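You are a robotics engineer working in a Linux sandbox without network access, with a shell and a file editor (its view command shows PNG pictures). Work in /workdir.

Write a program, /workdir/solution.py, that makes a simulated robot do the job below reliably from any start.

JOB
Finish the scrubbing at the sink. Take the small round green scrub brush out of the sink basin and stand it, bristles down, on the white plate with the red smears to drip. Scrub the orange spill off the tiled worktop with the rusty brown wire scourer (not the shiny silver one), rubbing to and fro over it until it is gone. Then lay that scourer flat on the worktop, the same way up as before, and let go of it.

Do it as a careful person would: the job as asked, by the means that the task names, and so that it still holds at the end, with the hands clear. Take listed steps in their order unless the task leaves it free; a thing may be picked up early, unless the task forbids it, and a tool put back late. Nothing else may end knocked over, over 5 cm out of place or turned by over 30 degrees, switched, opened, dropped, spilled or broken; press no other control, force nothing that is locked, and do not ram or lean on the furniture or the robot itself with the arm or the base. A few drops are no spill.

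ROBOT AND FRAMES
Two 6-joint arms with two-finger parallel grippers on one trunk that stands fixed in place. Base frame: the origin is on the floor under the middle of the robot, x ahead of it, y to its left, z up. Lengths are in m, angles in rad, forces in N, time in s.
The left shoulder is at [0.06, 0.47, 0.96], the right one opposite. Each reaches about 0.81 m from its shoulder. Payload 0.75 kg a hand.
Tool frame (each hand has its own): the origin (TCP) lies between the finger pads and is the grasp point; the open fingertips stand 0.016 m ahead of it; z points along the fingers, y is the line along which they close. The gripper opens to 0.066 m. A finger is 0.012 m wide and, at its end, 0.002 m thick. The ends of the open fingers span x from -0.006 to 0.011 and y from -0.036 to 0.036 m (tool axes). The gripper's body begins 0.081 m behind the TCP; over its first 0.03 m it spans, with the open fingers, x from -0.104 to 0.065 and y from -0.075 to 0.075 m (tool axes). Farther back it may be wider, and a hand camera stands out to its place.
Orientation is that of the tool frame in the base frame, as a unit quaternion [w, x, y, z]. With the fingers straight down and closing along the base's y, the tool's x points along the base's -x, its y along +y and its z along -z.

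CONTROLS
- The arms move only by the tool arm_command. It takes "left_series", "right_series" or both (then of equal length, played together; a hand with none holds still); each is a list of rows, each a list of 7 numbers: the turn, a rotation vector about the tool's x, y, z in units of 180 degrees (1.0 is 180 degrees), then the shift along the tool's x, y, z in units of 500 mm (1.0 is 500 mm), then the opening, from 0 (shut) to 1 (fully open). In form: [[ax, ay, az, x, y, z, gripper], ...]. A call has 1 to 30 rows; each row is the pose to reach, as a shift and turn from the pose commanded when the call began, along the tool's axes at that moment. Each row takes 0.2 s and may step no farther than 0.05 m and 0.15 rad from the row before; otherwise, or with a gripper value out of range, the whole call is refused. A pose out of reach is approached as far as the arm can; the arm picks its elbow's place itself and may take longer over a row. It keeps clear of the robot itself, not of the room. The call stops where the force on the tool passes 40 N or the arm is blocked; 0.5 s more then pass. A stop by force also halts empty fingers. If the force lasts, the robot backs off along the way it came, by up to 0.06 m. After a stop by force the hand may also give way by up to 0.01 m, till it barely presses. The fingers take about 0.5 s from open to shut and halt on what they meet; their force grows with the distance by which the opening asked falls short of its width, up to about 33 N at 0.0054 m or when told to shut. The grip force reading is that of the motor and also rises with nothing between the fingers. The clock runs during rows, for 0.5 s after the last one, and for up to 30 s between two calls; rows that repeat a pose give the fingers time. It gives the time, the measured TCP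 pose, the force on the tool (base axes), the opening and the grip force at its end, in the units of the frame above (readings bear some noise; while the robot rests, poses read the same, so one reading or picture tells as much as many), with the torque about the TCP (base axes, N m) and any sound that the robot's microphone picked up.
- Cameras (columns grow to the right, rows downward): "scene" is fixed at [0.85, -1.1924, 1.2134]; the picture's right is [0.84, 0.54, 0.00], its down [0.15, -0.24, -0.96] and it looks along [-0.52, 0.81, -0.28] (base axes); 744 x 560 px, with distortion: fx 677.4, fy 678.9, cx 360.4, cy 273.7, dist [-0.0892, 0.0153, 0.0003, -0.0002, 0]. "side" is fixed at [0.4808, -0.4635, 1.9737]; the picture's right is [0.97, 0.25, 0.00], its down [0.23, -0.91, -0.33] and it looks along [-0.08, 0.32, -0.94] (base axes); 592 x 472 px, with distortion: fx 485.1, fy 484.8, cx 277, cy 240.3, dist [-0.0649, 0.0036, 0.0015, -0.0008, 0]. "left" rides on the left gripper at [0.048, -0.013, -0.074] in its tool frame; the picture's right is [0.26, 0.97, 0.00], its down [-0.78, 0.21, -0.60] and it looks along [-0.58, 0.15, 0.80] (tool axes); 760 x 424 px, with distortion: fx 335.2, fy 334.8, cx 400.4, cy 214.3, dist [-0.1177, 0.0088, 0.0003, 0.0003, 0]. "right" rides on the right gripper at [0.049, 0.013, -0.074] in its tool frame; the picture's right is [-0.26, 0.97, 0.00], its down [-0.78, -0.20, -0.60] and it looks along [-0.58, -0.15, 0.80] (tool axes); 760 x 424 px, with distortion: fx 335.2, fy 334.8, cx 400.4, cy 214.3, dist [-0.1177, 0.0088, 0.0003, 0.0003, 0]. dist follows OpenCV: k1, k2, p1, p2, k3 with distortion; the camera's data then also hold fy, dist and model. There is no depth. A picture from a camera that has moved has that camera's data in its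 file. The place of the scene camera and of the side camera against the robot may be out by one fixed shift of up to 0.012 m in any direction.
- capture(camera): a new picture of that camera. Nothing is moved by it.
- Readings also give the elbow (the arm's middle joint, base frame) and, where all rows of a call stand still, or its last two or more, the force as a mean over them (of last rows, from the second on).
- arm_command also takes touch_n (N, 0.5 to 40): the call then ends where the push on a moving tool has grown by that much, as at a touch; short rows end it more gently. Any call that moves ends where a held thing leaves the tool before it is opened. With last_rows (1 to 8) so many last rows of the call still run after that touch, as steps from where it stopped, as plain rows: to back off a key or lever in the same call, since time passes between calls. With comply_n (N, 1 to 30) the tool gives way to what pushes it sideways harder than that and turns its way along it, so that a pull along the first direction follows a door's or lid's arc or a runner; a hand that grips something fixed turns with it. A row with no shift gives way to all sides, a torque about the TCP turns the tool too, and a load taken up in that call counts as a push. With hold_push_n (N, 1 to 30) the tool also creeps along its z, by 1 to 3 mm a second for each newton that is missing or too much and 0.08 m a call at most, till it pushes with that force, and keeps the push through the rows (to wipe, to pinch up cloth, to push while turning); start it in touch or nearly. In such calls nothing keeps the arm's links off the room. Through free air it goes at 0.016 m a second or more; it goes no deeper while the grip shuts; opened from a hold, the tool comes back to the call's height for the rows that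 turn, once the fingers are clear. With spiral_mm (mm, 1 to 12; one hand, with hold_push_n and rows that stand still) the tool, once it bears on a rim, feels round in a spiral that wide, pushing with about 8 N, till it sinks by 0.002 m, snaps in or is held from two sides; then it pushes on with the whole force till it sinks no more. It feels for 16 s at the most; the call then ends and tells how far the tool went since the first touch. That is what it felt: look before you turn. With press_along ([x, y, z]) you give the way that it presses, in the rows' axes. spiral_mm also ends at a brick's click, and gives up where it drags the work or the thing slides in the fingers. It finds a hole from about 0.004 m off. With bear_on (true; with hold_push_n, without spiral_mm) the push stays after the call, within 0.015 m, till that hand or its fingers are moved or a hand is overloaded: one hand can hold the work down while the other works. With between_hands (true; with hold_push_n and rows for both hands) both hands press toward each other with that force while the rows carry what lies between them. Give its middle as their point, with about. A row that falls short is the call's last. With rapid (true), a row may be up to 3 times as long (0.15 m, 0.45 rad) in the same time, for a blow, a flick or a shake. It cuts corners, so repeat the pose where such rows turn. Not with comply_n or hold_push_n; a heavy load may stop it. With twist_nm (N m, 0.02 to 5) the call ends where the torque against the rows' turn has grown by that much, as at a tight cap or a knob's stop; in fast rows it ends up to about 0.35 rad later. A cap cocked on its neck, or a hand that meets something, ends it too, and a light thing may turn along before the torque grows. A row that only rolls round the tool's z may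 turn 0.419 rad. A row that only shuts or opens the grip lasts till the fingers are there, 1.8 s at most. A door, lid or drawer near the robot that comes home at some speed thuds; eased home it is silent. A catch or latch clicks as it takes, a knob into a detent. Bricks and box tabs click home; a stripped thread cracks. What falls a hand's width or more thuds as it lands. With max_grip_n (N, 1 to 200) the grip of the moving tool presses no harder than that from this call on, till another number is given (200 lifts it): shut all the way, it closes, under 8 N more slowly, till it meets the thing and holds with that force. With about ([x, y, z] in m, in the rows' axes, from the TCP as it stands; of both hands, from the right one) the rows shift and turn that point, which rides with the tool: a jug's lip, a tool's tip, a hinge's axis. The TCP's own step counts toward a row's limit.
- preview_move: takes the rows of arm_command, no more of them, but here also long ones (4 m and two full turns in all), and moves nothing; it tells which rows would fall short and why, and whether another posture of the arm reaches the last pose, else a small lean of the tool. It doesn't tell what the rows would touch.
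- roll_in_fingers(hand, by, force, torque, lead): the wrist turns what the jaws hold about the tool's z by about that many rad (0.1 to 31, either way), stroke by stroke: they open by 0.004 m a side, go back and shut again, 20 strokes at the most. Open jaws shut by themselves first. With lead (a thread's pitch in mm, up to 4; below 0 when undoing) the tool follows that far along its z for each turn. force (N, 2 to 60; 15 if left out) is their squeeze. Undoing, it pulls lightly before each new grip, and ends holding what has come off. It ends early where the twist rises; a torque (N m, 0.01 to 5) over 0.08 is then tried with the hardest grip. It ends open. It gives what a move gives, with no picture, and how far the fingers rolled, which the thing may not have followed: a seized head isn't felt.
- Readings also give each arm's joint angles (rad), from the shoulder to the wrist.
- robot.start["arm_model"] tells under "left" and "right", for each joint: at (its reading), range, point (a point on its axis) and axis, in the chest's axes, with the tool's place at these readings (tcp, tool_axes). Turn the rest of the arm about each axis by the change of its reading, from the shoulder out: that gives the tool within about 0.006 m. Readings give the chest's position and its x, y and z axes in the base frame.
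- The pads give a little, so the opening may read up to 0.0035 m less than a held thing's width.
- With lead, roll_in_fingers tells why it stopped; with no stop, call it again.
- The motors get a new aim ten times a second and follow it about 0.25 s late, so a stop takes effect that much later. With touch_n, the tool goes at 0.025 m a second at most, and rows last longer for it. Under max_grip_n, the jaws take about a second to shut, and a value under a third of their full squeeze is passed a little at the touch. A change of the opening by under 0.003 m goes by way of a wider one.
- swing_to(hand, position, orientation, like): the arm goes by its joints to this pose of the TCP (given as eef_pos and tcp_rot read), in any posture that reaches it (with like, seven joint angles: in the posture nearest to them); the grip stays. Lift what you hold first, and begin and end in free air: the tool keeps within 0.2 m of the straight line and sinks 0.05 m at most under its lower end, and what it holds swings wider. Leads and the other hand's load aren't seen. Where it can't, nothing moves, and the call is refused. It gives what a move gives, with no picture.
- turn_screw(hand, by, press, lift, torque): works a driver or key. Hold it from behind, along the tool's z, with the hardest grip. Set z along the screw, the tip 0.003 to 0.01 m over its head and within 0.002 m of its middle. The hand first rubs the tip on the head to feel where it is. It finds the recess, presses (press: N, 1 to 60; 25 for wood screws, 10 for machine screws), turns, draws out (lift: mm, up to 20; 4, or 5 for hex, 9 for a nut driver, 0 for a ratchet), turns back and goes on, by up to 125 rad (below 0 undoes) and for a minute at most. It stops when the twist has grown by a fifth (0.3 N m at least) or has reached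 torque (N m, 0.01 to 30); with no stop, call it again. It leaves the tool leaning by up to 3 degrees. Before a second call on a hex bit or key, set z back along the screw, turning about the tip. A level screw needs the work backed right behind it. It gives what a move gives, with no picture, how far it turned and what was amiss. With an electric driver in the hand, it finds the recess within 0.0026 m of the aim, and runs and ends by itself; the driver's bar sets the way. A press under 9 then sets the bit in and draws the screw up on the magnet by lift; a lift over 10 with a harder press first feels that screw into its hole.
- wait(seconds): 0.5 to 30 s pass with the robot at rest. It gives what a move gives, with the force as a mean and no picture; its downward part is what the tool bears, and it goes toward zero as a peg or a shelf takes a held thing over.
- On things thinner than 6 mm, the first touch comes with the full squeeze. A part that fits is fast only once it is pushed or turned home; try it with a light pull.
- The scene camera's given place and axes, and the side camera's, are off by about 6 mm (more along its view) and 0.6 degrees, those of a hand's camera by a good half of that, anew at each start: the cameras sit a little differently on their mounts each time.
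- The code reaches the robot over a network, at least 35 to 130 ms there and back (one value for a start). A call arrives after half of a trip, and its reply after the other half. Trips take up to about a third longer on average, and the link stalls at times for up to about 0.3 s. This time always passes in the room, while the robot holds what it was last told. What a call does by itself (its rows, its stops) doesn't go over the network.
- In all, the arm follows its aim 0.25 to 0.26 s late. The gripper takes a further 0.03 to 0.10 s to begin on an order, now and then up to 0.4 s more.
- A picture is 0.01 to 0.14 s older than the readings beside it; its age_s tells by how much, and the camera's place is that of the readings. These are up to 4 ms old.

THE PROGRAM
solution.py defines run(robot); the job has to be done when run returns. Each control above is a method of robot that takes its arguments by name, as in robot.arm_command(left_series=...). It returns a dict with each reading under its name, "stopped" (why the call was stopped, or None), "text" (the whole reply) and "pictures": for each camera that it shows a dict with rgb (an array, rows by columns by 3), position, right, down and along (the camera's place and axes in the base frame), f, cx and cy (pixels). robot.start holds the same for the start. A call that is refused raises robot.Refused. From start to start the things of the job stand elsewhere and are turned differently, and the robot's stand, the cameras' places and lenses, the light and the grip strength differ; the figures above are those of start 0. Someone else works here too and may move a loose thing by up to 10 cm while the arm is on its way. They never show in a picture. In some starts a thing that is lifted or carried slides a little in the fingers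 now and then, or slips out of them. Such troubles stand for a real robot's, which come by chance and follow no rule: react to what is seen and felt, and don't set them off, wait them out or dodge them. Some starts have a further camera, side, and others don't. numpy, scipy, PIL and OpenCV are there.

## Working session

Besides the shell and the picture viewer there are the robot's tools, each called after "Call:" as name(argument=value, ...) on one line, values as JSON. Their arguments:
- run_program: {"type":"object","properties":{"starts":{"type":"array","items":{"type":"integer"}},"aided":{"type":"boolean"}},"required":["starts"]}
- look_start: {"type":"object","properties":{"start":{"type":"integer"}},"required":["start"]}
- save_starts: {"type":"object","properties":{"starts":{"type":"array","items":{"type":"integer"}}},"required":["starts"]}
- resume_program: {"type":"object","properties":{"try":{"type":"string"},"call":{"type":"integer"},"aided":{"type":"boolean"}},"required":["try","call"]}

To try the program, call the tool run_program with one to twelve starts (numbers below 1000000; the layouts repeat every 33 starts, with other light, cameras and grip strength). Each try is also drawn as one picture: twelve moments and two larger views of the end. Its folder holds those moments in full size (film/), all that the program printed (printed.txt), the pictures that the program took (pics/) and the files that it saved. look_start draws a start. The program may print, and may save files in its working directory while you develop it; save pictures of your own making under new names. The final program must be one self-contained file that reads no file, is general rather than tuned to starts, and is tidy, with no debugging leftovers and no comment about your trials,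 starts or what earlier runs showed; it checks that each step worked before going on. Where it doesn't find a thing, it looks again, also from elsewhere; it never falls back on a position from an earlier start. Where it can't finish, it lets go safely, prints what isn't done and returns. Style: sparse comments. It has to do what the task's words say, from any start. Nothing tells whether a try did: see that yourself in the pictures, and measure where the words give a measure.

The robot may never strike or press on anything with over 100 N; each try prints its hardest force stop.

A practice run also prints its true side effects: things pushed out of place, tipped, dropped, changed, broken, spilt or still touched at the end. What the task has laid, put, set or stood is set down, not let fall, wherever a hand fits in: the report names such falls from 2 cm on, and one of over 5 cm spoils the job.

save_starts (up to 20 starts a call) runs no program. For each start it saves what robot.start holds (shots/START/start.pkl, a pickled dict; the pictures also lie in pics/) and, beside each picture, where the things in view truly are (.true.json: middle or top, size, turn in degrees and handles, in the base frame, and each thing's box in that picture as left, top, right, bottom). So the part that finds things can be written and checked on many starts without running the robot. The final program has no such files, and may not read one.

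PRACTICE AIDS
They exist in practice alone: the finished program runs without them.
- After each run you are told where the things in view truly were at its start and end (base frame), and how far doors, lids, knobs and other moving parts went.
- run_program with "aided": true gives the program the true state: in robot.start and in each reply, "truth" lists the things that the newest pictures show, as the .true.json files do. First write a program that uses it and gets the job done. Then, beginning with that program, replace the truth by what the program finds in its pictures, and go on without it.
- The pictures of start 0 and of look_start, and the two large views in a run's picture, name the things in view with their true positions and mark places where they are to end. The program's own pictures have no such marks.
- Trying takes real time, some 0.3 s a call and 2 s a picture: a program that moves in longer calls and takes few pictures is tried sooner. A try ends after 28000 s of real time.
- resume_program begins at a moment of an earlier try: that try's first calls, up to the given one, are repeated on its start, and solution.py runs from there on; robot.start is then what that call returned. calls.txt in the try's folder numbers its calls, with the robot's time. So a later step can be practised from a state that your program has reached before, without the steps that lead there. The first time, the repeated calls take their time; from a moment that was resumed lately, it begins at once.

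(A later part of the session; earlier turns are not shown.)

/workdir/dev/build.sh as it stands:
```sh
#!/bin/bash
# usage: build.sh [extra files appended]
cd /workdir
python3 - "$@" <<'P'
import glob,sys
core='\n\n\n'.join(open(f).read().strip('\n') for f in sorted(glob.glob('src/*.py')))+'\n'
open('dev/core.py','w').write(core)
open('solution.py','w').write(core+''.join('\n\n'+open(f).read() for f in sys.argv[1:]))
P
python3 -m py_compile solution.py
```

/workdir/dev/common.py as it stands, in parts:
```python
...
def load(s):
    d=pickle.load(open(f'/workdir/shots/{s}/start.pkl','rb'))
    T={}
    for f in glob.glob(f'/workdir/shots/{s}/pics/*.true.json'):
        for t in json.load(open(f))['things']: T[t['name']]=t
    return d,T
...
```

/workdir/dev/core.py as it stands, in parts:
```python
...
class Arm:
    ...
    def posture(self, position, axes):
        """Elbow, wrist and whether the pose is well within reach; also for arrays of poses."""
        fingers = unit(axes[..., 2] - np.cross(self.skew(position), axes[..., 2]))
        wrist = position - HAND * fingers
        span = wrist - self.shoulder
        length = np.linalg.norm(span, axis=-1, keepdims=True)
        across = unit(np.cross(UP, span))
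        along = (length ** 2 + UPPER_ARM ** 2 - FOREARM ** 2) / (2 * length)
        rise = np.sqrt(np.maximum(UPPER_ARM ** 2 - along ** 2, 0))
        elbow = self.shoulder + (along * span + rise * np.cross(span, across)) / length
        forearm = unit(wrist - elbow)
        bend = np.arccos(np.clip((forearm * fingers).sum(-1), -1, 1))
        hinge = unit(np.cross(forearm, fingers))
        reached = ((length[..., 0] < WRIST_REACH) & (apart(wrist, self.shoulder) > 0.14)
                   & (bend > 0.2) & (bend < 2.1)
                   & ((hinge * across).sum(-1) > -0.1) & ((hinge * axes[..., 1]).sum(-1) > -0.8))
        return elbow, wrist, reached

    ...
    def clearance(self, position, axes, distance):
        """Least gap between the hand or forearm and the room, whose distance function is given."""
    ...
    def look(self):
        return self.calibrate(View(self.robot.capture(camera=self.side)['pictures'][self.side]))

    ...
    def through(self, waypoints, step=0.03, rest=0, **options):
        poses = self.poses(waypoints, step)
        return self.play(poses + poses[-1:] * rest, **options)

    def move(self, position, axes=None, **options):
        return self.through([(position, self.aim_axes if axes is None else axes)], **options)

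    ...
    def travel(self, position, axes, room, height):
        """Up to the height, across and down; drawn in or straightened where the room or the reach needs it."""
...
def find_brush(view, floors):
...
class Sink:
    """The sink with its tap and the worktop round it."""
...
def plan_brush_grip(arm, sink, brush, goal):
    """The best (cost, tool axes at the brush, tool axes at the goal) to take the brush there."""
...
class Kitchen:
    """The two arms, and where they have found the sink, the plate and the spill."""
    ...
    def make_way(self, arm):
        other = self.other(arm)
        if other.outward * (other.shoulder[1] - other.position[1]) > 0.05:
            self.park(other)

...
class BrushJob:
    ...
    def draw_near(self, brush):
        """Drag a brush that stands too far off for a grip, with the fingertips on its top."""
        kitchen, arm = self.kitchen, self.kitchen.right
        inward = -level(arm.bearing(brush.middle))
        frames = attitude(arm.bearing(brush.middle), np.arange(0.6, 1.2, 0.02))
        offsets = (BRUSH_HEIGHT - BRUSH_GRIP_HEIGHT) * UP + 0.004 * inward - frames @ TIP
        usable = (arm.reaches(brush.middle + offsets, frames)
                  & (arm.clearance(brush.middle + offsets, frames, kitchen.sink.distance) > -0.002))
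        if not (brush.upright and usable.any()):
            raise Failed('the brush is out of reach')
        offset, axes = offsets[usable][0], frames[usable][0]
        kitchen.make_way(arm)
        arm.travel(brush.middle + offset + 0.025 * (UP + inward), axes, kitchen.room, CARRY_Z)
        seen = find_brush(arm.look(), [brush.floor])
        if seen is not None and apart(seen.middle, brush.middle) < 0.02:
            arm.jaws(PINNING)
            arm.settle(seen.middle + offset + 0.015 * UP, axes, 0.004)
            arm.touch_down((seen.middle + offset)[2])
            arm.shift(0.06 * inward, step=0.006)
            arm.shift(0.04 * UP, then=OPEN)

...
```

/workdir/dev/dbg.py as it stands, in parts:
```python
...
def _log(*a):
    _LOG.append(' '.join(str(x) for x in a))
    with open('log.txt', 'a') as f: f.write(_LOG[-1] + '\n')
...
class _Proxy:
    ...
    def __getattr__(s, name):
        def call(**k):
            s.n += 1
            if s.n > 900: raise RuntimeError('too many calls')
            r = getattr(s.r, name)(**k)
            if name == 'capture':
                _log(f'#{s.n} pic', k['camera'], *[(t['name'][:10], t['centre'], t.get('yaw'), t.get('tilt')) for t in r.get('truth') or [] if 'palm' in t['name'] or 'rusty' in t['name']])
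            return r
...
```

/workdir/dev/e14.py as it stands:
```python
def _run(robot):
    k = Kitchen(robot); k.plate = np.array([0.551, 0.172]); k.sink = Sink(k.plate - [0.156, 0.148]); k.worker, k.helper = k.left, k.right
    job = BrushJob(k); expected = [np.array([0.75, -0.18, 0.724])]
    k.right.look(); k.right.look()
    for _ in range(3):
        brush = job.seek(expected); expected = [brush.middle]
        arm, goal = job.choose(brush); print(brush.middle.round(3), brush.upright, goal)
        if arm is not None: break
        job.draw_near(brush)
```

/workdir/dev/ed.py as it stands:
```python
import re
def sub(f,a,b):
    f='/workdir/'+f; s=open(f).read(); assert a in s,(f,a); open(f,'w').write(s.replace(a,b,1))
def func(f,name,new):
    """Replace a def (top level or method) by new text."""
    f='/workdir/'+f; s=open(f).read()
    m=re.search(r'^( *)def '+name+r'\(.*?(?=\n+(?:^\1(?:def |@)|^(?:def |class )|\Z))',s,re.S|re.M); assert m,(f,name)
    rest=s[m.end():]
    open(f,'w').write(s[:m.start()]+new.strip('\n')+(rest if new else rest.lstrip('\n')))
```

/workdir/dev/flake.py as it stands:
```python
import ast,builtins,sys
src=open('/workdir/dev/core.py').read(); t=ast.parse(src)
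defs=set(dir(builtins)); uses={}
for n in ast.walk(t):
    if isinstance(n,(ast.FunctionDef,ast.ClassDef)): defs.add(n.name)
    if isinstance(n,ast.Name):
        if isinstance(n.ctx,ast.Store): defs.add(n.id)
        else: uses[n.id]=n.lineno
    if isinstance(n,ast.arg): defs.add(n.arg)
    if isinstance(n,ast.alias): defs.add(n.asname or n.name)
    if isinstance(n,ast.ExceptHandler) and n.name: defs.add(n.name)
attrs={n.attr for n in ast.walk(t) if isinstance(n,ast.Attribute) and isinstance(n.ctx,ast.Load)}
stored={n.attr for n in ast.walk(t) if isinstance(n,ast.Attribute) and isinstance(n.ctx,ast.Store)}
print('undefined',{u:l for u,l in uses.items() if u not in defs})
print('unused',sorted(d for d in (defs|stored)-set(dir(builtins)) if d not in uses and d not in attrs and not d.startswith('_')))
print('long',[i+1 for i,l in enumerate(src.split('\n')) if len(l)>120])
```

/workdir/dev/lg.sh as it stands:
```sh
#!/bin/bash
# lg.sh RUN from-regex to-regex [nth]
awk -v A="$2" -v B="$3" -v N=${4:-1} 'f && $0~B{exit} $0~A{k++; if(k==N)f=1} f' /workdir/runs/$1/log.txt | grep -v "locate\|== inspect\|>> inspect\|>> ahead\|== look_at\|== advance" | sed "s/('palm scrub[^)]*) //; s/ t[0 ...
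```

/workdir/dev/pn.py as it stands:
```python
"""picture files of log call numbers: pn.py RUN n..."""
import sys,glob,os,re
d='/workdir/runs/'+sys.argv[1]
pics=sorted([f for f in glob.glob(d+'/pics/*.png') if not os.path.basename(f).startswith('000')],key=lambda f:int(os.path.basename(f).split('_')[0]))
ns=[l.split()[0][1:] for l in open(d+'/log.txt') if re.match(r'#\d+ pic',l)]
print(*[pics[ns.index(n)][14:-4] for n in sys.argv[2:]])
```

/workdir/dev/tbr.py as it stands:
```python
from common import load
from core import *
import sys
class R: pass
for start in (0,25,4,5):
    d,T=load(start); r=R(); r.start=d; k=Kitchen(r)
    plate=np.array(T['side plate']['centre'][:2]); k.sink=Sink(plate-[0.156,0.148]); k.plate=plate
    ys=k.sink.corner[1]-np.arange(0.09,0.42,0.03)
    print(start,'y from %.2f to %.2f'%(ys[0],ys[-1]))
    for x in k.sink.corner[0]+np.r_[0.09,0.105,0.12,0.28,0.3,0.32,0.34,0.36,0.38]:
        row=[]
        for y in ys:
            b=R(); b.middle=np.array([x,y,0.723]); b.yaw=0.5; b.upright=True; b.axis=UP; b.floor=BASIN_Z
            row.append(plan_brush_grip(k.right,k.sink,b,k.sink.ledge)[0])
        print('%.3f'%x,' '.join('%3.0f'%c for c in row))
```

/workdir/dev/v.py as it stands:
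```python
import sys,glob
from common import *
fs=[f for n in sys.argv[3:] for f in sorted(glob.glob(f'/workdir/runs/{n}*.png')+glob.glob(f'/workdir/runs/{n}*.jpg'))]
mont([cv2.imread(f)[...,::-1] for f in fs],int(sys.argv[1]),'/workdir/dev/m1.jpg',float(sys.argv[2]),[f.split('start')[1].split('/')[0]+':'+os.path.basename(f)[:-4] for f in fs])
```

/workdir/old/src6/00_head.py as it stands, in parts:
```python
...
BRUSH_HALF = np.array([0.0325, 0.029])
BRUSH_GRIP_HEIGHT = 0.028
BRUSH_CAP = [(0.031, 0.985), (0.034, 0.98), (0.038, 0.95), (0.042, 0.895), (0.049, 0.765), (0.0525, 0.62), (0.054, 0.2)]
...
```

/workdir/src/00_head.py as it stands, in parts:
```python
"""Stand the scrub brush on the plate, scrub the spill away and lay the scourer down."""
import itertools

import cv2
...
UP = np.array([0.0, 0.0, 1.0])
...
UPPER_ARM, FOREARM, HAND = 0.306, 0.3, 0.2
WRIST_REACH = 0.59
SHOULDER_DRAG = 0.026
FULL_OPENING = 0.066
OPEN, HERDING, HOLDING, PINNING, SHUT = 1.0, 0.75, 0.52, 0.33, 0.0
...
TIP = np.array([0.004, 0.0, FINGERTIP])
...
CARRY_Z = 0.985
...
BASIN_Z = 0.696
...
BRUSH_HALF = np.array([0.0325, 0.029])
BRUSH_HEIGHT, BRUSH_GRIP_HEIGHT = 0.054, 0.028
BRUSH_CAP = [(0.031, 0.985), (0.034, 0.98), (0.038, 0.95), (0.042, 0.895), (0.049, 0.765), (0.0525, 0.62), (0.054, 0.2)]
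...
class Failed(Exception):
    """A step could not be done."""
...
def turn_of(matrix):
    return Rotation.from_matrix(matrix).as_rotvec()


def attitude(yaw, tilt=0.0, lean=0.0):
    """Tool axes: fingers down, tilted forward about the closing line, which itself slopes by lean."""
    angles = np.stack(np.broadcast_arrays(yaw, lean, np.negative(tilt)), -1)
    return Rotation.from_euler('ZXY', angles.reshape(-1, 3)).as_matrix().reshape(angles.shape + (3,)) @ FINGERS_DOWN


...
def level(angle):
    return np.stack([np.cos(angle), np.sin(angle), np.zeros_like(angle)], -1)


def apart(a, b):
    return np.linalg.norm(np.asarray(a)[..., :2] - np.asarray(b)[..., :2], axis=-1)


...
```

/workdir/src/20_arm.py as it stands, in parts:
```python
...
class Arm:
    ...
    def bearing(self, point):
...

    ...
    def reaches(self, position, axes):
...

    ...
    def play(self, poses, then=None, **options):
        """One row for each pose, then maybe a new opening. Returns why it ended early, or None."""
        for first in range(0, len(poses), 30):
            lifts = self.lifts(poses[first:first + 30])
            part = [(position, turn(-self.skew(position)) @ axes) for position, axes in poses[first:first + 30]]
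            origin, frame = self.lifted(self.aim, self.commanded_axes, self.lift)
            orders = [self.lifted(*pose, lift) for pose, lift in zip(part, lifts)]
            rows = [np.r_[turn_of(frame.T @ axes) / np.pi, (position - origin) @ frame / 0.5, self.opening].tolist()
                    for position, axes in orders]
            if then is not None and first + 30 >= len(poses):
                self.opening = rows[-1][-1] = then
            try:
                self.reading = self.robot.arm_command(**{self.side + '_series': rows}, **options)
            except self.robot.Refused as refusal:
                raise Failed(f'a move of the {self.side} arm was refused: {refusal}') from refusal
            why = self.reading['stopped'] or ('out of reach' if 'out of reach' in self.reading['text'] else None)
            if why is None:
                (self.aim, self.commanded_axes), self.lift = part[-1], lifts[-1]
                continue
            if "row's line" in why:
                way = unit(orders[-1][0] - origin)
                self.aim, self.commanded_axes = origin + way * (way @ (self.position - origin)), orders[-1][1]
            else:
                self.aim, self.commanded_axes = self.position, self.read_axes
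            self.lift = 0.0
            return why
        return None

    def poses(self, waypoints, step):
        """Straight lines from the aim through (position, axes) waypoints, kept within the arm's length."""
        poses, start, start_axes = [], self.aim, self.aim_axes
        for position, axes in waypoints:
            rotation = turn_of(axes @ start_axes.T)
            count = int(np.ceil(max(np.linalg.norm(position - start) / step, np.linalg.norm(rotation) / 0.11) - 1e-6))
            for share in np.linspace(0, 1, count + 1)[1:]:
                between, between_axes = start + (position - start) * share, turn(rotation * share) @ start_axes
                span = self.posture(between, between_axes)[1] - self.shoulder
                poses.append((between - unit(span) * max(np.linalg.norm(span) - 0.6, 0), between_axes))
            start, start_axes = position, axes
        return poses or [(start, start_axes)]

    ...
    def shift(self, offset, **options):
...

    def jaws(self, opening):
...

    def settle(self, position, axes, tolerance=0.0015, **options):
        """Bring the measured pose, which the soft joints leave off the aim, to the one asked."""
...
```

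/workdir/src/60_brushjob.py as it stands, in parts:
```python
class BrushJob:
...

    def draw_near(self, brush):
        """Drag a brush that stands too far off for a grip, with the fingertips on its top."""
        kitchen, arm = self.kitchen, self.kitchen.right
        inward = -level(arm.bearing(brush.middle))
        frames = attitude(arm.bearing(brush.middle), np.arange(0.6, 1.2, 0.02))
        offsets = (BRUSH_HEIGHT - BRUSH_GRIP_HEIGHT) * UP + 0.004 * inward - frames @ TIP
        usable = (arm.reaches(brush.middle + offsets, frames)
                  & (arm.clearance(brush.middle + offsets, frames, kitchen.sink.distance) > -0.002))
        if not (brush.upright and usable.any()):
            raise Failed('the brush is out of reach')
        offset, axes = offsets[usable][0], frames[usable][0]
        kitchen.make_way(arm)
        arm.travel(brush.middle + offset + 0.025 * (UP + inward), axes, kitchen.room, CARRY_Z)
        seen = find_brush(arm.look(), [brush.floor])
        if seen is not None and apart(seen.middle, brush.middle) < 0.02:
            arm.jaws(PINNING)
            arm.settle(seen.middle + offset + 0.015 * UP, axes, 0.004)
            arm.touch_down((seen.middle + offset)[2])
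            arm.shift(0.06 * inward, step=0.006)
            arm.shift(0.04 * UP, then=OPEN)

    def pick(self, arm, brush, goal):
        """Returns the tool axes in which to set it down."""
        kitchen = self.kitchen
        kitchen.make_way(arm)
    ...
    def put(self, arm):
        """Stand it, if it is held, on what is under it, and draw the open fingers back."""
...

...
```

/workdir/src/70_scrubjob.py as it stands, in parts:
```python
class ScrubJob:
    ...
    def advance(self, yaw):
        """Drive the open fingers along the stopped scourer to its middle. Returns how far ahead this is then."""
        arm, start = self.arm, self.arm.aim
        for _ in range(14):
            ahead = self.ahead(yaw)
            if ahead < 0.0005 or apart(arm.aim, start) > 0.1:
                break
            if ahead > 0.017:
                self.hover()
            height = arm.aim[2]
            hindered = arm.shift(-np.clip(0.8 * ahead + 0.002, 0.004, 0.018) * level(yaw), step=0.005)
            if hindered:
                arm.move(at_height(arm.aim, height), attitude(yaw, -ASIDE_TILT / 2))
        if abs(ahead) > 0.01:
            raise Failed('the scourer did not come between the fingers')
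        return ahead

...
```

View /workdir/dev/m1.jpg

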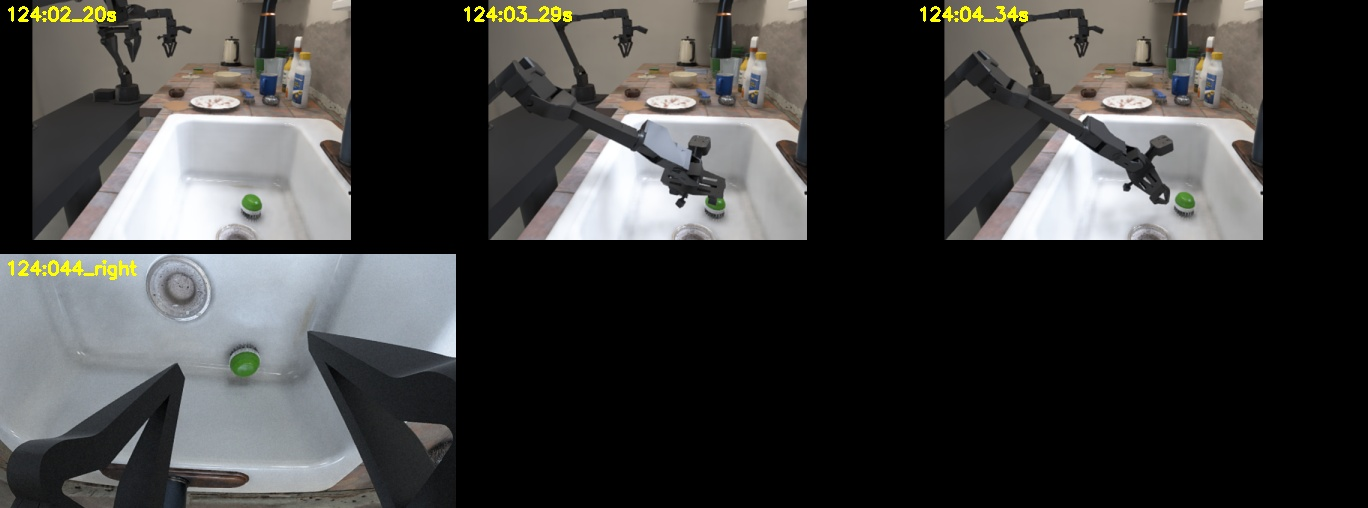

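```bash
cd /workdir; cat > dev/e15.py <<'E'
def _run(robot):
    k = Kitchen(robot); k.plate = np.array([0.551, 0.172]); k.sink = Sink(k.plate - [0.156, 0.148]); arm = k.right
    arm.look(); arm.look(); print('skew', np.degrees(arm.skews).round(1).tolist())
    arm.travel(np.array([0.72, -0.205, 0.79]), attitude(0.385, 0.84), k.room, CARRY_Z)
    for tilt in (0.84, 0.92, 1.0):
        for z in (0.785, 0.775, 0.765):
            why = arm.move(np.array([0.745, -0.19, z]) + 0.08 * level(0.385 - np.pi / 2 - 0.05), attitude(0.28, tilt), step=0.01)
            e, w, ok = arm.posture(arm.position, arm.axes)
            print(tilt, z, arm.position, 'span %.3f' % np.linalg.norm(w - arm.shoulder), 'elbow', e.round(3), arm.reading['right_elbow'], arm.reading['right_joint angles'], arm.reading['right_force'], 'gap %.3f' % arm.clearance(arm.position, arm.axes, k.sink.distance), [l[:200] for l in arm.reading['text'].split('\n') if 'reach' in l])
E
dev/build.sh dev/dbg.py dev/e15.py; python3 -c "
import pickle; d=pickle.load(open('shots/0/start.pkl','rb')); print(d['arm_model']['right']['range'])"
```

```text
[[-3.05433, 3.05433], [-1.81514, 1.22173], [0.0, 0.0], [0.03491, 3.10669], [-3.05433, 3.05433], [-1.8326, 2.19911], [-3.05433, 3.05433]]
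```

Call:
resume_program(try="044_start124", call=32, aided=true)

```text
start 124: the program ran to its end; ended at 63 s after 15 calls; force stops 0; side effects: none; picture: runs/046_start124/film.png
truly, at the start (base frame, m): palm scrub brush middle [0.675, -0.209, 0.723], turned 115.0 degrees; side plate middle [0.55, 0.17, 0.913], turned -90.0 degrees; worn rusty scourer middle [0.367, 0.304, 0.92], turned 150.0 degrees; dish brush middle [0.685, 0.325, 0.923], turned -86.0 degrees; top drawer middle [0.552, 0.37, 0.767], slid to 0.0 (shut 0.0, open 0.64); cereal bowl middle [0.6, 0.55, 0.937], turned -90.0 degrees; steel scourer middle [0.78, 0.22, 0.92], turned -90.0 degrees
truly, at the end (base frame, m): palm scrub brush middle [0.755, -0.185, 0.723], turned 127.0 degrees; side plate middle [0.55, 0.17, 0.913], turned -90.0 degrees; worn rusty scourer middle [0.367, 0.304, 0.92], turned 150.0 degrees; mesh sink strainer middle [0.633, -0.319, 0.683], turned -90.0 degrees; temperature knob middle [0.869, -0.364, 1.018], turned to -0.0 degrees (shut 0.0, open 80.0); soap pump middle [0.866, -0.505, 0.961], slid to -0.0 (shut 0.0, open 0.013); cereal bowl middle [0.6, 0.55, 0.937], turned -90.0 degrees; rubber sink stopper middle [0.37, 0.8, 0.917], turned -90.0 degrees; top drawer middle [0.552, 0.37, 0.767], slid to 0.0 (shut 0.0, open 0.64)
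truly, parts that move: top drawer slides from 0 (shut) to 640 (open) mm: 0 at the start, 0 to 0 on the way, 0 at the end; temperature knob turns from 0 (shut) to 80 (open) degrees: -0 at the start, -0 to -0 on the way, -0 at the end; tap spout turns from 0 (shut) to 55 (open) degrees: 0 at the start, 0 to 0 on the way, 0 at the end; soap pump slides from 0 (shut) to 13 (open) mm: -0 at the start, -0 to -0 on the way, -0 at the end
skew [[0.2, 0.1, -2.2], [0.7, 0.5, -1.4], [0.7, 0.8, -1.4]]
0.84 0.785 [ 0.7683 -0.2658  0.7838] span 0.591 elbow [ 0.351 -0.387  1.006] [0.351, -0.3869, 1.006] [0.278, 1.225, 0.0, 0.642, 0.024, 0.44, -0.047] [-29.4, -8.5, 7.1] gap 0.043 []
0.84 0.775 [ 0.7695 -0.2659  0.784 ] span 0.591 elbow [ 0.351 -0.387  1.006] [0.351, -0.3871, 1.0051] [0.278, 1.225, 0.0, 0.644, 0.017, 0.429, -0.042] [-0.4, -0.2, 4.8] gap 0.042 ['right hand out of reach, approached as far as the arm can: row 1 (row 1: joint 2 at its end (1 is at the shoulder); short by 0.007 m and 0.0 rad)']
0.84 0.765 [ 0.7692 -0.2661  0.7815] span 0.590 elbow [ 0.351 -0.387  1.005] [0.351, -0.387, 1.0039] [0.278, 1.229, 0.0, 0.648, 0.017, 0.421, -0.042] [8.5, 1.9, 3.7] gap 0.041 ['right hand out of reach, approached as far as the arm can: row 1 (row 1: joint 2 at its end (1 is at the shoulder); short by 0.007 m and 0.0 rad)']
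0.92 0.785 [ 0.7658 -0.2668  0.7677] span 0.581 elbow [ 0.35  -0.388  1.01 ] [0.3499, -0.3878, 1.009] [0.278, 1.213, 0.0, 0.763, 0.056, 0.262, -0.08] [34.5, 8.4, -11.4] gap 0.032 []
0.92 0.775 [ 0.7677 -0.2658  0.7717] span 0.582 elbow [ 0.35  -0.388  1.011] [0.3499, -0.3878, 1.01] [0.278, 1.21, 0.0, 0.763, 0.065, 0.253, -0.086] [-21.0, -4.2, 7.9] gap 0.033 []
0.92 0.765 [ 0.7669 -0.266   0.7633] span 0.581 elbow [ 0.351 -0.387  1.006] [0.3511, -0.3867, 1.006] [0.278, 1.225, 0.0, 0.763, 0.07, 0.234, -0.093] [-14.5, -2.3, 6.9] gap 0.028 []
1.0 0.785 [ 0.7665 -0.2648  0.769 ] span 0.575 elbow [ 0.35  -0.388  1.014] [0.3499, -0.388, 1.0139] [0.276, 1.197, 0.0, 0.841, 0.183, 0.119, -0.208] [32.7, 4.1, -12.9] gap 0.028 []
1.0 0.775 [ 0.768  -0.2653  0.77  ] span 0.574 elbow [ 0.35  -0.388  1.014] [0.3499, -0.388, 1.0139] [0.274, 1.199, 0.0, 0.843, 0.253, 0.103, -0.274] [-24.6, -0.1, 9.3] gap 0.027 []
1.0 0.765 [ 0.7675 -0.2658  0.7592] span 0.576 elbow [ 0.351 -0.388  1.006] [0.351, -0.3879, 1.0061] [0.274, 1.223, 0.0, 0.827, 0.248, 0.098, -0.267] [-22.4, 1.6, 10.9] gap 0.020 []
real 26 s; failures: []
```

```bash
cd /workdir; cat > dev/p.py <<'E'
from ed import *
sub('src/00_head.py', "WRIST_REACH = 0.59\n", "WRIST_REACH, LOWEST_ELBOW = 0.59, 0.048\n")
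sub('src/20_arm.py', "& (bend > 0.2) & (bend < 2.1)\n", "& (elbow[..., 2] > self.shoulder[2] + LOWEST_ELBOW) & (bend > 0.2) & (bend < 2.1)\n")
sub('src/60_brushjob.py', "0.004 * inward - frames @ TIP", "0.01 * inward - frames @ TIP")
sub('src/60_brushjob.py', "np.arange(0.6, 1.2, 0.02)", "np.arange(1.2, 0.6, -0.01)")
E
cd dev && python3 p.py && cd ..; dev/build.sh dev/dbg.py dev/e14.py; cd dev; python3 tbr.py | grep -v "^0.[45]"; cat > tbr2.py <<'E'
from common import load
from core import *
class R: pass
for start in range(33):
    d,T=load(start); r=R(); r.start=d; k=Kitchen(r)
    plate=np.array(T['side plate']['centre'][:2]); k.sink=Sink(plate-[0.156,0.148]); k.plate=plate
    t=T['palm scrub brush']; b=R(); b.middle=np.array(t['centre']); b.yaw=np.radians(t['yaw']); b.upright=True; b.axis=UP; b.floor=BASIN_Z
    c,a,_=plan_brush_grip(k.right,k.sink,b,k.sink.ledge)
    print(start,'r%.3f c%.0f'%(apart(b.middle,k.right.shoulder),c),end=' | ')
E
python3 tbr2.py
```

```text
0 y from -0.32 to -0.62
0.674   5   1   0   0   0   0   0   0   0   0   0
0.694   5   1   0   0   0   0   0   0   0   0   0
0.714   8   1   0   0   0   0   0   0   1   1   1
0.734  16   3   0   0   0   1   1   1   1   2   3
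0.754 inf   7   2   1   1   1   2   2   3   5 inf
0.774 inf inf inf inf inf inf inf inf inf inf inf
25 y from -0.07 to -0.37
0.674 inf inf   8   2   0   0   0   0   0   0   0
0.694 inf inf inf   9   2   1   0   0   0   0   0
0.714 inf inf inf inf inf   3   1   0   0   0   0
0.734 inf inf inf inf inf inf inf   2   1   0   0
0.754 inf inf inf inf inf inf inf inf inf   3   1
0.774 inf inf inf inf inf inf inf inf inf inf inf
4 y from -0.02 to -0.32
0.674 inf inf inf inf   6   1   0   0   0   0   0
0.694 inf inf inf inf inf   4   1   0   0   0   0
0.714 inf inf inf inf inf inf inf   2   1   0   0
0.734 inf inf inf inf inf inf inf inf   4   1   1
0.754 inf inf inf inf inf inf inf inf inf inf inf
0.774 inf inf inf inf inf inf inf inf inf inf inf
5 y from -0.07 to -0.37
0.724 inf inf inf inf inf inf  15   6   3   2   1
0.744 inf inf inf inf inf inf inf inf   9   6   5
0.764 inf inf inf inf inf inf inf inf inf inf inf
0.784 inf inf inf inf inf inf inf inf inf inf inf
0.804 inf inf inf inf inf inf inf inf inf inf inf
0.824 inf inf inf inf inf inf inf inf inf inf inf
0 r0.622 c0 | 1 r0.642 c0 | 2 r0.641 c0 | 3 r0.504 c1 | 4 r0.541 c2 | 5 r0.541 c6 | 6 r0.633 c1 | 7 r0.554 c1 | 8 r0.607 c0 | 9 r0.531 c6 | 10 r0.558 c1 | 11 r0.586 c0 | 12 r0.555 c0 | 13 r0.454 c6 | 14 r0.695 c4 | 15 r0.631 c8 | 16 r0.582 c1 | 17 r0.558 c1 | 18 r0.532 c1 | 19 r0.479 c1 | 20 r0.621 c1 | 21 r0.563 c0 | 22 r0.553 c1 | 23 r0.608 c5 | 24 r0.704 c6 | 25 r0.668 c6 | 26 r0.574 c7 | 27 r0.568 c5 | 28 r0.464 c1 | 29 r0.491 c1 | 30 r0.524 c1 | 31 r0.616 c1 | 32 r0.592 c0 | 
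```

```bash
cd /workdir; sed -i 's/0.59, 0.048/0.59, 0.045/' src/00_head.py; dev/build.sh dev/dbg.py dev/e14.py
```

```text
(no output)
```

Call:
resume_program(try="044_start124", call=32, aided=true)

```text
start 124: the program ran to its end; ended at 86 s after 32 calls; force stops 0; side effects: brush tipped; picture: runs/047_start124/film.png
truly, at the start (base frame, m): palm scrub brush middle [0.675, -0.209, 0.723], turned 115.0 degrees; side plate middle [0.55, 0.17, 0.913], turned -90.0 degrees; worn rusty scourer middle [0.367, 0.304, 0.92], turned 150.0 degrees; dish brush middle [0.685, 0.325, 0.923], turned -86.0 degrees; top drawer middle [0.552, 0.37, 0.767], slid to 0.0 (shut 0.0, open 0.64); cereal bowl middle [0.6, 0.55, 0.937], turned -90.0 degrees; steel scourer middle [0.78, 0.22, 0.92], turned -90.0 degrees
truly, at the end (base frame, m): palm scrub brush middle [0.705, -0.187, 0.723], turned 116.0 degrees; side plate middle [0.55, 0.17, 0.913], turned -90.0 degrees; worn rusty scourer middle [0.367, 0.304, 0.92], turned 150.0 degrees; tap spout middle [0.76, -0.3, 1.256], turned to 0.0 degrees (shut 0.0, open 55.0); cereal bowl middle [0.6, 0.55, 0.937], turned -90.0 degrees; mesh sink strainer middle [0.633, -0.319, 0.683], turned -90.0 degrees; temperature knob middle [0.869, -0.364, 1.018], turned to -0.0 degrees (shut 0.0, open 80.0); rubber sink stopper middle [0.37, 0.8, 0.917], turned -90.0 degrees; top drawer middle [0.552, 0.37, 0.767], slid to 0.0 (shut 0.0, open 0.64); soap pump middle [0.866, -0.505, 0.961], slid to -0.0 (shut 0.0, open 0.013)
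truly, parts that move: top drawer slides from 0 (shut) to 640 (open) mm: 0 at the start, 0 to 0 on the way, 0 at the end; temperature knob turns from 0 (shut) to 80 (open) degrees: -0 at the start, -0 to -0 on the way, -0 at the end; tap spout turns from 0 (shut) to 55 (open) degrees: 0 at the start, 0 to 0 on the way, 0 at the end; soap pump slides from 0 (shut) to 13 (open) mm: -0 at the start, -0 to -0 on the way, -0 at the end
[ 0.755 -0.188  0.727] True None
[ 0.749 -0.172  0.726] True None
[ 0.706 -0.189  0.719] False [ 0.665 -0.206  0.696]
real 74 s; failures: []
```

```bash
cd /workdir; for n in 1 2; do dev/lg.sh 047_start124 "^>> draw_near" "^>> seek" $n| cut -c1-100; done; grep "pic right" runs/047_start124/log.txt | cut -c1-75
```

```text
>> draw_near Brush{middle=[.7555 -.188 .7265] yaw=2.228 axes=y128 t-180 axis=[-.0001 -.0014 1.0] upr
#5 r n14 [.7094 -.2051 .7877] y22 t52 lag [-4.1 -.1 -2.7] Fz 8.3 | right S[.367 .304 .92] 150.0 0)
 == find_brush Brush{middle=[.7544 -.1834 .723] yaw=2.295 axes=y132 t180 axis=[.0012 .0125 .9999] up
#7 r n1 [.7109 -.206 .7876] y22 t52 lag [-2.6 -1.0 -2.8] Fz 7.4 w .0215 .1 {'then': .33} 
#8 r n3 [.7352 -.1926 .7782] y22 t53 lag [-3.0 -2.5 -1.4] Fz 7.1 w .0215 .0 
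#9 r n2 [.7349 -.1928 .7711] y22 t53 lag [-3.3 -2.7 -.3] Fz 8.9 w .0215 .1 
#10 r n1 [.7352 -.1926 .765] y22 t53 lag [-3.0 -2.5 -1.8] Fz 9.5 w .0215 .1 
#11 r n1 [.7364 -.1922 .7639] y22 t53 lag [-1.8 -2.1 1.1] Fz 7.7 w .0215 .0 
#12 r n1 [.7372 -.1917 .7634] y22 t54 lag [-1.0 -1.6 4.6] Fz 12.0 w .0215 .0 
#13 r n10 [.7021 -.2044 .7546] y22 t53 lag [19.5 8.2 -4.2] Fz -12.2 w .0215 .0 out of reach
#14 r n2 [.7048 -.2031 .8073] y22 t54 lag [2.7 1.3 12.7] Fz -13.6 {'then': 1.0} 

>> draw_near Brush{middle=[.7494 -.172 .7263] yaw=1.857 axes=y106 t-180 axis=[-.0003 -.0004 1.0] upr
#17 r n14 [.7074 -.1888 .81] y23 t54 lag [-.4 1.2 19.8] Fz 7.4 | right S[.367 .304 .92] 150.0 0)
 == find_brush Brush{middle=[.7483 -.1671 .7228] yaw=2.033 axes=y116 t180 axis=[-.0001 .0021 1.0] up
#19 r n1 [.709 -.189 .8107] y23 t55 lag [1.2 1.0 20.5] Fz 5.6 w .0222 .0 {'then': .33} 
#20 r n3 [.7321 -.1786 .7778] y23 t53 lag [3.7 -2.5 21.7] Fz 6.3 w .0222 .1 
#21 r n1 [.7312 -.1738 .7785] y23 t53 lag [5.2 -1.2 23.5] Fz 3.5 w .0222 .1 
#22 r n2 [.7297 -.1727 .768] y24 t52 lag [3.7 -.1 21.4] Fz 8.2 w .0222 .1 
#23 r n1 [.7294 -.1726 .7644] y24 t52 lag [3.4 .0 21.8] Fz 9.3 w .0222 .0 
#24 r n1 [.7309 -.172 .7644] y24 t53 lag [4.9 .6 25.8] Fz 8.5 w .0222 .1 
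#25 r n1 [.7317 -.1718 .7642] y24 t53 lag [5.7 .8 29.6] Fz 12.1 w .0218 .0 
#26 r n10 [.6908 -.1889 .7478] y23 t52 lag [19.9 7.6 13.2] Fz -15.9 w .0222 .1 out of reach
#27 r n2 [.6929 -.1866 .8061] y24 t54 lag [2.1 2.3 18.3] Fz -13.2 {'then': 1.0} 
#1 pic right ('palm scrub', [0.755, -0.185, 0.723], 127.0, 0) ('worn rusty'
#2 pic right ('palm scrub', [0.755, -0.185, 0.723], 127.0, 0) ('worn rusty'
#4 pic right ('palm scrub', [0.755, -0.185, 0.723], 127.0, 0) ('worn rusty'
#6 pic right ('palm scrub', [0.755, -0.185, 0.723], 127.0, 0) ('worn rusty'
#16 pic right ('palm scrub', [0.75, -0.168, 0.723], 106.0, 0) ('worn rusty'
#18 pic right ('palm scrub', [0.75, -0.168, 0.723], 106.0, 0) ('worn rusty'
#29 pic right ('palm scrub', [0.705, -0.187, 0.723], 116.0, 116) ('worn rus
```

```bash
cd /workdir; grep -c "out of reach" runs/03[5-7]*/log.txt runs/04[04]*/log.txt | grep -v ":0" | tr '\n' ' '; cat > dev/e15.py <<'E'
def _run(robot):
    k = Kitchen(robot); k.plate = np.array([0.551, 0.172]); k.sink = Sink(k.plate - [0.156, 0.148]); arm = k.right
    ax = attitude(0.2, 0.84); p = np.array([0.765, -0.33, 0.80])
    def st(n): print(n, 't', arm.reading['time'], arm.position, 'lag', ((arm.position - arm.aim) * 1000).round(), np.degrees(turn_of(arm.read_axes @ arm.commanded_axes.T)).round(1), [l[:330] for l in arm.reading['text'].split('\n') if 'reach' in l or 'command' in l])
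    arm.travel(p, ax, k.room, CARRY_Z); st('there')
    arm.through([(p - 0.06 * UP, ax), (p, ax)], 0.015); st('down and up')
    arm.through([(p + 0.04 * UP, ax), (p, ax)], 0.015); st('back')
    arm.through([(p - 0.08 * UP, ax)], 0.04); st('down')
    arm.through([(p + 0.04 * UP, ax), (p, ax)], 0.015); st('back')
    arm.through([(p - 0.08 * UP, ax)], 0.04); st('down')
    try:
        r = arm.reading; arm.reading = robot.swing_to(hand='right', position=r['right_eef_pos'], orientation=r['right_tcp_rot'], like=r['right_joint angles']); st('swing')
    except robot.Refused as e: print(e)
    arm.through([(p + 0.04 * UP, ax), (p, ax)], 0.015); st('back')
E
dev/build.sh dev/dbg.py dev/e15.py
```

```text
runs/036_start113/log.txt:1 runs/037_start120/log.txt:1871 runs/040_start120/log.txt:3 runs/040_start123/log.txt:1 runs/040_start124/log.txt:1 runs/044_start120/log.txt:2 runs/044_start124/log.txt:3 runs/044_start128/log.txt:1 runs/044_start130/log.txt:1 
```

Call:
resume_program(try="044_start124", call=32)

```text
start 124: the program ran to its end; ended at 67 s after 11 calls; force stops 0; side effects: none; picture: runs/048_start124/film.png
truly, at the start (base frame, m): palm scrub brush middle [0.675, -0.209, 0.723], turned 115.0 degrees; side plate middle [0.55, 0.17, 0.913], turned -90.0 degrees; worn rusty scourer middle [0.367, 0.304, 0.92], turned 150.0 degrees; dish brush middle [0.685, 0.325, 0.923], turned -86.0 degrees; top drawer middle [0.552, 0.37, 0.767], slid to 0.0 (shut 0.0, open 0.64); cereal bowl middle [0.6, 0.55, 0.937], turned -90.0 degrees; steel scourer middle [0.78, 0.22, 0.92], turned -90.0 degrees
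truly, at the end (base frame, m): palm scrub brush middle [0.755, -0.185, 0.723], turned 127.0 degrees; side plate middle [0.55, 0.17, 0.913], turned -90.0 degrees; worn rusty scourer middle [0.367, 0.304, 0.92], turned 150.0 degrees; mesh sink strainer middle [0.633, -0.319, 0.683], turned -90.0 degrees; temperature knob middle [0.869, -0.364, 1.018], turned to -0.0 degrees (shut 0.0, open 80.0); soap pump middle [0.866, -0.505, 0.961], slid to -0.0 (shut 0.0, open 0.013); cereal bowl middle [0.6, 0.55, 0.937], turned -90.0 degrees; rubber sink stopper middle [0.37, 0.8, 0.917], turned -90.0 degrees; top drawer middle [0.552, 0.37, 0.767], slid to 0.0 (shut 0.0, open 0.64)
truly, parts that move: top drawer slides from 0 (shut) to 640 (open) mm: 0 at the start, 0 to 0 on the way, 0 at the end; temperature knob turns from 0 (shut) to 80 (open) degrees: -0 at the start, -0 to -0 on the way, -0 at the end; tap spout turns from 0 (shut) to 55 (open) degrees: 0 at the start, 0 to 0 on the way, 0 at the end; soap pump slides from 0 (shut) to 13 (open) mm: -0 at the start, -0 to -0 on the way, -0 at the end
there t 54.3 [ 0.7607 -0.3307  0.8001] lag [-4. -1.  0.] [-0.1  0.7 -0.2] []
down and up t 56.5 [ 0.7617 -0.3302  0.7882] lag [ -3.  -0. -12.] [-0.1  1.1 -0.3] []
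back t 58.2 [ 0.7616 -0.3298  0.7979] lag [-3.  0. -2.] [-0.2  1.2 -0.1] []
down t 59.4 [ 0.7603 -0.3309  0.7297] lag [0. 0. 0.] [0. 0. 0.] ['right hand out of reach, approached as far as the arm can: row 2 (row 2: joint 2 at its end (1 is at the shoulder); short by 0.011 m and 0.0 rad)']
back t 62.2 [ 0.7626 -0.3287  0.801 ] lag [-2.  1.  1.] [ 0.2 -0.4  0.3] []
down t 63.2 [ 0.7625 -0.3288  0.7323] lag [0. 0. 0.] [0. 0. 0.] ['right hand out of reach, approached as far as the arm can: row 2 (row 2: joint 2 at its end (1 is at the shoulder); short by 0.015 m and 0.0 rad)']
swing t 64.0 [ 0.7587 -0.3294  0.7262] lag [-4. -1. -6.] [-0.1  0.6  0.1] []
back t 66.8 [ 0.758  -0.3305  0.7892] lag [ -7.  -1. -11.] [-0.4  1.6  0.1] []
real 30 s; failures: []
```

```bash
cd /workdir; cat > dev/p.py <<'E'
from ed import *
func('src/60_brushjob.py', 'draw_near', '''
    def draw_near(self, brush):
        """Pinch a brush that stands too far off for a full grip with the very fingertips, and drag it."""
        kitchen, arm = self.kitchen, self.kitchen.right
        inward = -level(arm.bearing(brush.middle))
        frames = attitude(arm.bearing(brush.middle), np.arange(1.2, 0.6, -0.01))
        offsets = 0.011 * UP - frames @ TIP
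        places = brush.middle + offsets + 0.006 * inward
        usable = arm.reaches(places, frames) & (arm.clearance(places, frames, kitchen.sink.distance) > 0)
        if not (brush.upright and usable.any()):
            raise Failed('the brush is out of reach')
        offset, axes = offsets[usable][0], frames[usable][0]
        kitchen.make_way(arm)
        arm.travel(brush.middle + offset + 0.03 * (UP + inward), axes, kitchen.room, CARRY_Z)
        for rise in (0.02, 0.0):
            seen = find_brush(arm.look(), [brush.floor])
            if seen is None or apart(seen.middle, brush.middle) > 0.02:
                return
            arm.settle(seen.middle + offset + rise * UP, axes)
        if arm.position[2] < seen.middle[2] + offset[2] + 0.006:
            arm.jaws(SHUT)
            arm.shift(0.05 * inward + 0.008 * UP, step=0.008)
            self.put(arm)
''')
sub('src/20_arm.py', """            else:
                self.aim, self.commanded_axes = self.position, self.read_axes
""", """            else:
                if not self.reading['stopped']:
                    self.stay()
                self.aim, self.commanded_axes = self.position, self.read_axes
""")
sub('src/20_arm.py', """    def poses(self, waypoints, step):""", """    def stay(self):
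        \"\"\"Make the measured pose the commanded one, which isn't known after a row has fallen short.\"\"\"
        position, orientation, angles = (
            self.reading[f'{self.side}_{name}'] for name in ('eef_pos', 'tcp_rot', 'joint angles'))
        with contextlib.suppress(self.robot.Refused):
            self.reading = self.robot.swing_to(hand=self.side, position=position, orientation=orientation, like=angles)

    def poses(self, waypoints, step):""")
sub('src/00_head.py', "import itertools\n", "import contextlib\nimport itertools\n")
sub('dev/dbg.py', "            r = getattr(s.r, name)(**k)\n", """            try: r = getattr(s.r, name)(**k)
            except s.Refused as e:
                _log('!! refused', name, e); raise
            if name == 'swing_to': _log(f'#{s.n} swing', k['position'], r[k['hand'] + '_eef_pos'], r['stopped'])
            if 'out of reach' in r.get('text', ''): _log('   --', [l[50:200] for l in r['text'].split('\\n') if 'out of reach' in l])
""")
E
cd dev && python3 p.py && cd ..; sed -i 's/k.right.look(); k.right.look()//' dev/e14.py; dev/build.sh dev/dbg.py dev/e14.py; python3 dev/flake.py;  dev/lg.sh 044_start120 "^>> set_stop" "^>> lay" 1 | cut -c1-170; grep -B3 "out of reach" runs/044_start1{28,30}/log.txt runs/040_start123/log.txt | grep "out of\|>>" | cut -c10-150
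```

```text
undefined {}
unused ['BRUSH_HEIGHT']
long []

>> set_stop -.8139 | right S[.346 -.002 .92]) f[.3482 -.0015] A.03178
#92 l n16 [.2822 .0741 .9731] y-47 t55 lag [-2.2 4.3 5.0] Fz 1.5 | left S[.346 -.002 .92])
 == sight_scourer [.3556 .0063]
>> lower_tips [.3179 .0463] .016
#94 l n2 [.3081 .057 .962] y-47 t55 lag [-2.4 2.9 5.4] Fz 2.9 w .022 .1 {'then': .33} 
#95 l n1 [.3111 .0538 .9514] y-47 t54 lag [-1.9 2.6 5.3] Fz 3.0 w .022 .0 
#96 l n2 [.3134 .049 .9376] y-47 t55 lag [.4 -2.2 11.3] Fz 4.9 w .022 .0 
#97 l n1 [.3135 .0487 .9318] y-47 t55 lag [.5 -2.5 11.6] Fz 4.4 w .022 .1 
>> advance -.8139 | right S[.346 -.002 .92]) f[.348 -.0017] A.03181
#99 r n4 [.3616 -.0118 .9272] y-47 t0 lag [1.2 -1.1 .8] Fz -5.3 w .0658 .1 | right S[.341 .003 .921]) f[.3439 .002] A.01917
#101 r n1 [.3616 -.0117 .9273] y-47 t0 lag [1.2 -1.0 3.2] Fz .9 w .0658 .1 
#102 r n1 [.3623 -.0108 .9271] y-47 t-0 lag [1.9 -.1 5.4] Fz 5.4 w .0658 .2 
#103 r n1 [.3625 -.0103 .9257] y-47 t-0 lag [2.1 .4 6.3] Fz 6.9 
#104 r n4 [.352 -.0002 .9216] y-47 t0 lag [3.5 -2.1 2.2] Fz -3.9 | right S[.333 .011 .92]) f[.3365 .0095] A.01471
#106 r n3 [.3461 .0074 .9214] y-47 t0 lag [7.1 -4.6 2.0] Fz -3.8 | right S[.33 .015 .92]) f[.3345 .013] A.009056
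#108 r n2 [.3434 .0106 .9212] y-47 t1 lag [10.7 -8.1 1.8] Fz -5.0 out of reach
#109 r n3 [.3417 .0121 .9156] y-46 t-12 lag [-1.7 1.5 -3.8] Fz 4.1 | right S[.33 .017 .92]) f[.3315 .0156] A.006683
#111 r n2 [.3396 .0147 .918] y-47 t-13 lag [1.2 -1.2 -1.4] Fz -5.5 | right S[.329 .018 .922]) f[.3311 .0162] A.004006
#113 r n2 [.3372 .0173 .9178] y-47 t-12 lag [2.4 -2.4 -1.6] Fz 2.2 | right S[.328 .02 .921]) f[.3303 .0171] A.001649
#115 r n1 [.3355 .0189 .9175] y-47 t-12 lag [3.5 -3.7 -1.9] Fz -3.7 | right S[.327 .02 .921]) f[.3296 .0181] A.0005524
#117 r n1 [.3265 .0251 .9181] y-46 t-13 lag [-2.8 -.4 -1.3] Fz -3.8 | right S[.325 .015 .922]) f[.3274 .0117] A-.01329
!! advance the scourer did not come between the fingers
#119 l n5 [.2807 .0868 .9668] y-47 t55 lag [2.1 -.7 6.6] Fz -5.0 {'then': 1.0} 
!! grip the scourer did not come between the fingers
>> let_go
>> is_between_fingers | right S[.315 .031 .925]) f[.317 .0298 .9181]
 == is_between_fingers True
start128/log.txt:#113 r n2 t151.6 [0.339, 0.0218, 0.9212] <y-41 t1 l-0> lag [12.9, -8.9, -0.9] F [8.5, 9.9, 5.9] w 0.066 0.1  out of reach
start130/log.txt:#129 r n2 t172.2 [0.3351, 0.0391, 0.9214] <y-41 t1 l1> lag [17.2, -10.0, 6.4] F [-10.7, -30.8, -4.3] w 0.0659 0.1  out of re
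start123/log.txt:#25 r n3 t37.8 [0.694, -0.1446, 0.7322] <y25 t45 l5> lag [-8.6, -11.7, 0.0] F [-24.1, -10.3, 8.4] w 0.0661 0.0  out of reach
```

```bash
cd /workdir; cat > dev/p.py <<'E'
from ed import *
sub('src/00_head.py', "BRUSH_HEIGHT, BRUSH_GRIP_HEIGHT = 0.054, 0.028", "BRUSH_GRIP_HEIGHT = 0.028")
sub('src/70_scrubjob.py', "if abs(ahead) > 0.01:", "if not -0.019 < ahead < 0.008:")
sub('src/70_scrubjob.py', "if ahead < 0.0005 or", "if ahead < 0.001 or")
E
cd dev && python3 p.py && cd ..; dev/build.sh dev/dbg.py dev/e14.py; python3 dev/flake.py
```

```text
undefined {}
unused []
long []
```

Call:
resume_program(try="044_start124", call=19, aided=true)

```text
start 124: the program ran to its end; ended at 56 s after 19 calls; force stops 0; side effects: none; picture: runs/049_start124/film.png
truly, at the start (base frame, m): palm scrub brush middle [0.675, -0.209, 0.723], turned 115.0 degrees; side plate middle [0.55, 0.17, 0.913], turned -90.0 degrees; worn rusty scourer middle [0.367, 0.304, 0.92], turned 150.0 degrees; dish brush middle [0.685, 0.325, 0.923], turned -86.0 degrees; top drawer middle [0.552, 0.37, 0.767], slid to 0.0 (shut 0.0, open 0.64); cereal bowl middle [0.6, 0.55, 0.937], turned -90.0 degrees; steel scourer middle [0.78, 0.22, 0.92], turned -90.0 degrees
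truly, at the end (base frame, m): palm scrub brush middle [0.755, -0.188, 0.723], turned 110.0 degrees; side plate middle [0.55, 0.17, 0.913], turned -90.0 degrees; worn rusty scourer middle [0.367, 0.304, 0.92], turned 150.0 degrees; mesh sink strainer middle [0.633, -0.319, 0.683], turned -90.0 degrees; cereal bowl middle [0.6, 0.55, 0.937], turned -90.0 degrees; tap spout middle [0.76, -0.3, 1.256], turned to 0.0 degrees (shut 0.0, open 55.0); temperature knob middle [0.869, -0.364, 1.018], turned to -0.0 degrees (shut 0.0, open 80.0); rubber sink stopper middle [0.37, 0.8, 0.917], turned -90.0 degrees; top drawer middle [0.552, 0.37, 0.767], slid to 0.0 (shut 0.0, open 0.64); soap pump middle [0.866, -0.505, 0.961], slid to -0.0 (shut 0.0, open 0.013)
truly, parts that move: top drawer slides from 0 (shut) to 640 (open) mm: 0 at the start, 0 to 0 on the way, 0 at the end; cream cleanser flip lid turns from 0 (shut) to 150 (open) degrees: -0 at the start, -0 to -0 on the way, -0 at the end; tap spout turns from 0 (shut) to 55 (open) degrees: 0 at the start, 0 to 0 on the way, 0 at the end; temperature knob turns from 0 (shut) to 80 (open) degrees: -0 at the start, -0 to -0 on the way, -0 at the end; tap lever turns from 0 (shut) to 28 (open) degrees: 0 at the start, 0 to 0 on the way, 0 at the end; soap pump slides from 0 (shut) to 13 (open) mm: -0 at the start, -0 to -0 on the way, -0 at the end
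[ 0.737 -0.194  0.727] True None
[ 0.748 -0.181  0.724] True None

real 43 s; failures: ['the brush is out of reach']
```

```bash
cd /workdir; dev/lg.sh 049_start124 "^>> draw_near" "^>> seek" | cut -c1-110; cd dev;  python3 v.py 2 0.8 049_start124/film/0[78] $(python3 pn.py 049_start124 4 7 8 2>/dev/null)
```

```text
>> draw_near Brush{middle=[.7367 -.1936 .7268] yaw=1.878 axes=y108 t180 axis=[-.001 .0004 1.0] upright=True fl
#3 r n14 [.6999 -.207 .7779] y22 t49 lag [-.2 1.5 -3.3] Fz 7.2 | right S[.367 .304 .92] 150.0 0)
 == find_brush Brush{middle=[.7361 -.1894 .7225] yaw=1.995 axes=y114 t180 axis=[.0022 .0049 1.0] upright=True 
#5 r n3 [.731 -.1932 .7702] y22 t49 lag [3.5 1.3 -.1] Fz 6.8 
#6 r n1 [.7291 -.1934 .765] y22 t49 lag [5.3 .9 -2.1] Fz -3.6 
#7 r n1 [.7254 -.1924 .7601] y22 t49 lag [3.4 1.5 -9.1] Fz -10.0 | right S[.367 .304 .92] 150.0 0)
 == find_brush Brush{middle=[.736 -.1896 .7226] yaw=1.95 axes=y112 t180 axis=[.0049 .0087 .9999] upright=True 
#9 r n1 [.7264 -.1923 .7563] y22 t50 lag [2.6 2.4 .2] Fz 7.9 
#10 r n1 [.7275 -.1939 .7464] y22 t49 lag [2.9 1.6 -.4] Fz 9.4 
#11 r n1 [.7299 -.193 .7502] y22 t50 lag [5.3 2.5 3.4] Fz 7.9 w .0533 19.9 {'then': .0} 
#12 r n7 [.7166 -.1974 .7437] y22 t49 lag [38.3 17.0 -11.1] Fz 7.8 w .0 16.4 stopped in row 4 (right hand): th
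>> put right
#13 r n1 [.7169 -.1972 .7435] y22 t49 lag [.3 .2 -.2] Fz -1.3 {'then': 1.0} 
#14 r n6 [.6678 -.2179 .7806] y22 t48 lag [.2 -.7 -9.0] Fz -10.0 
```

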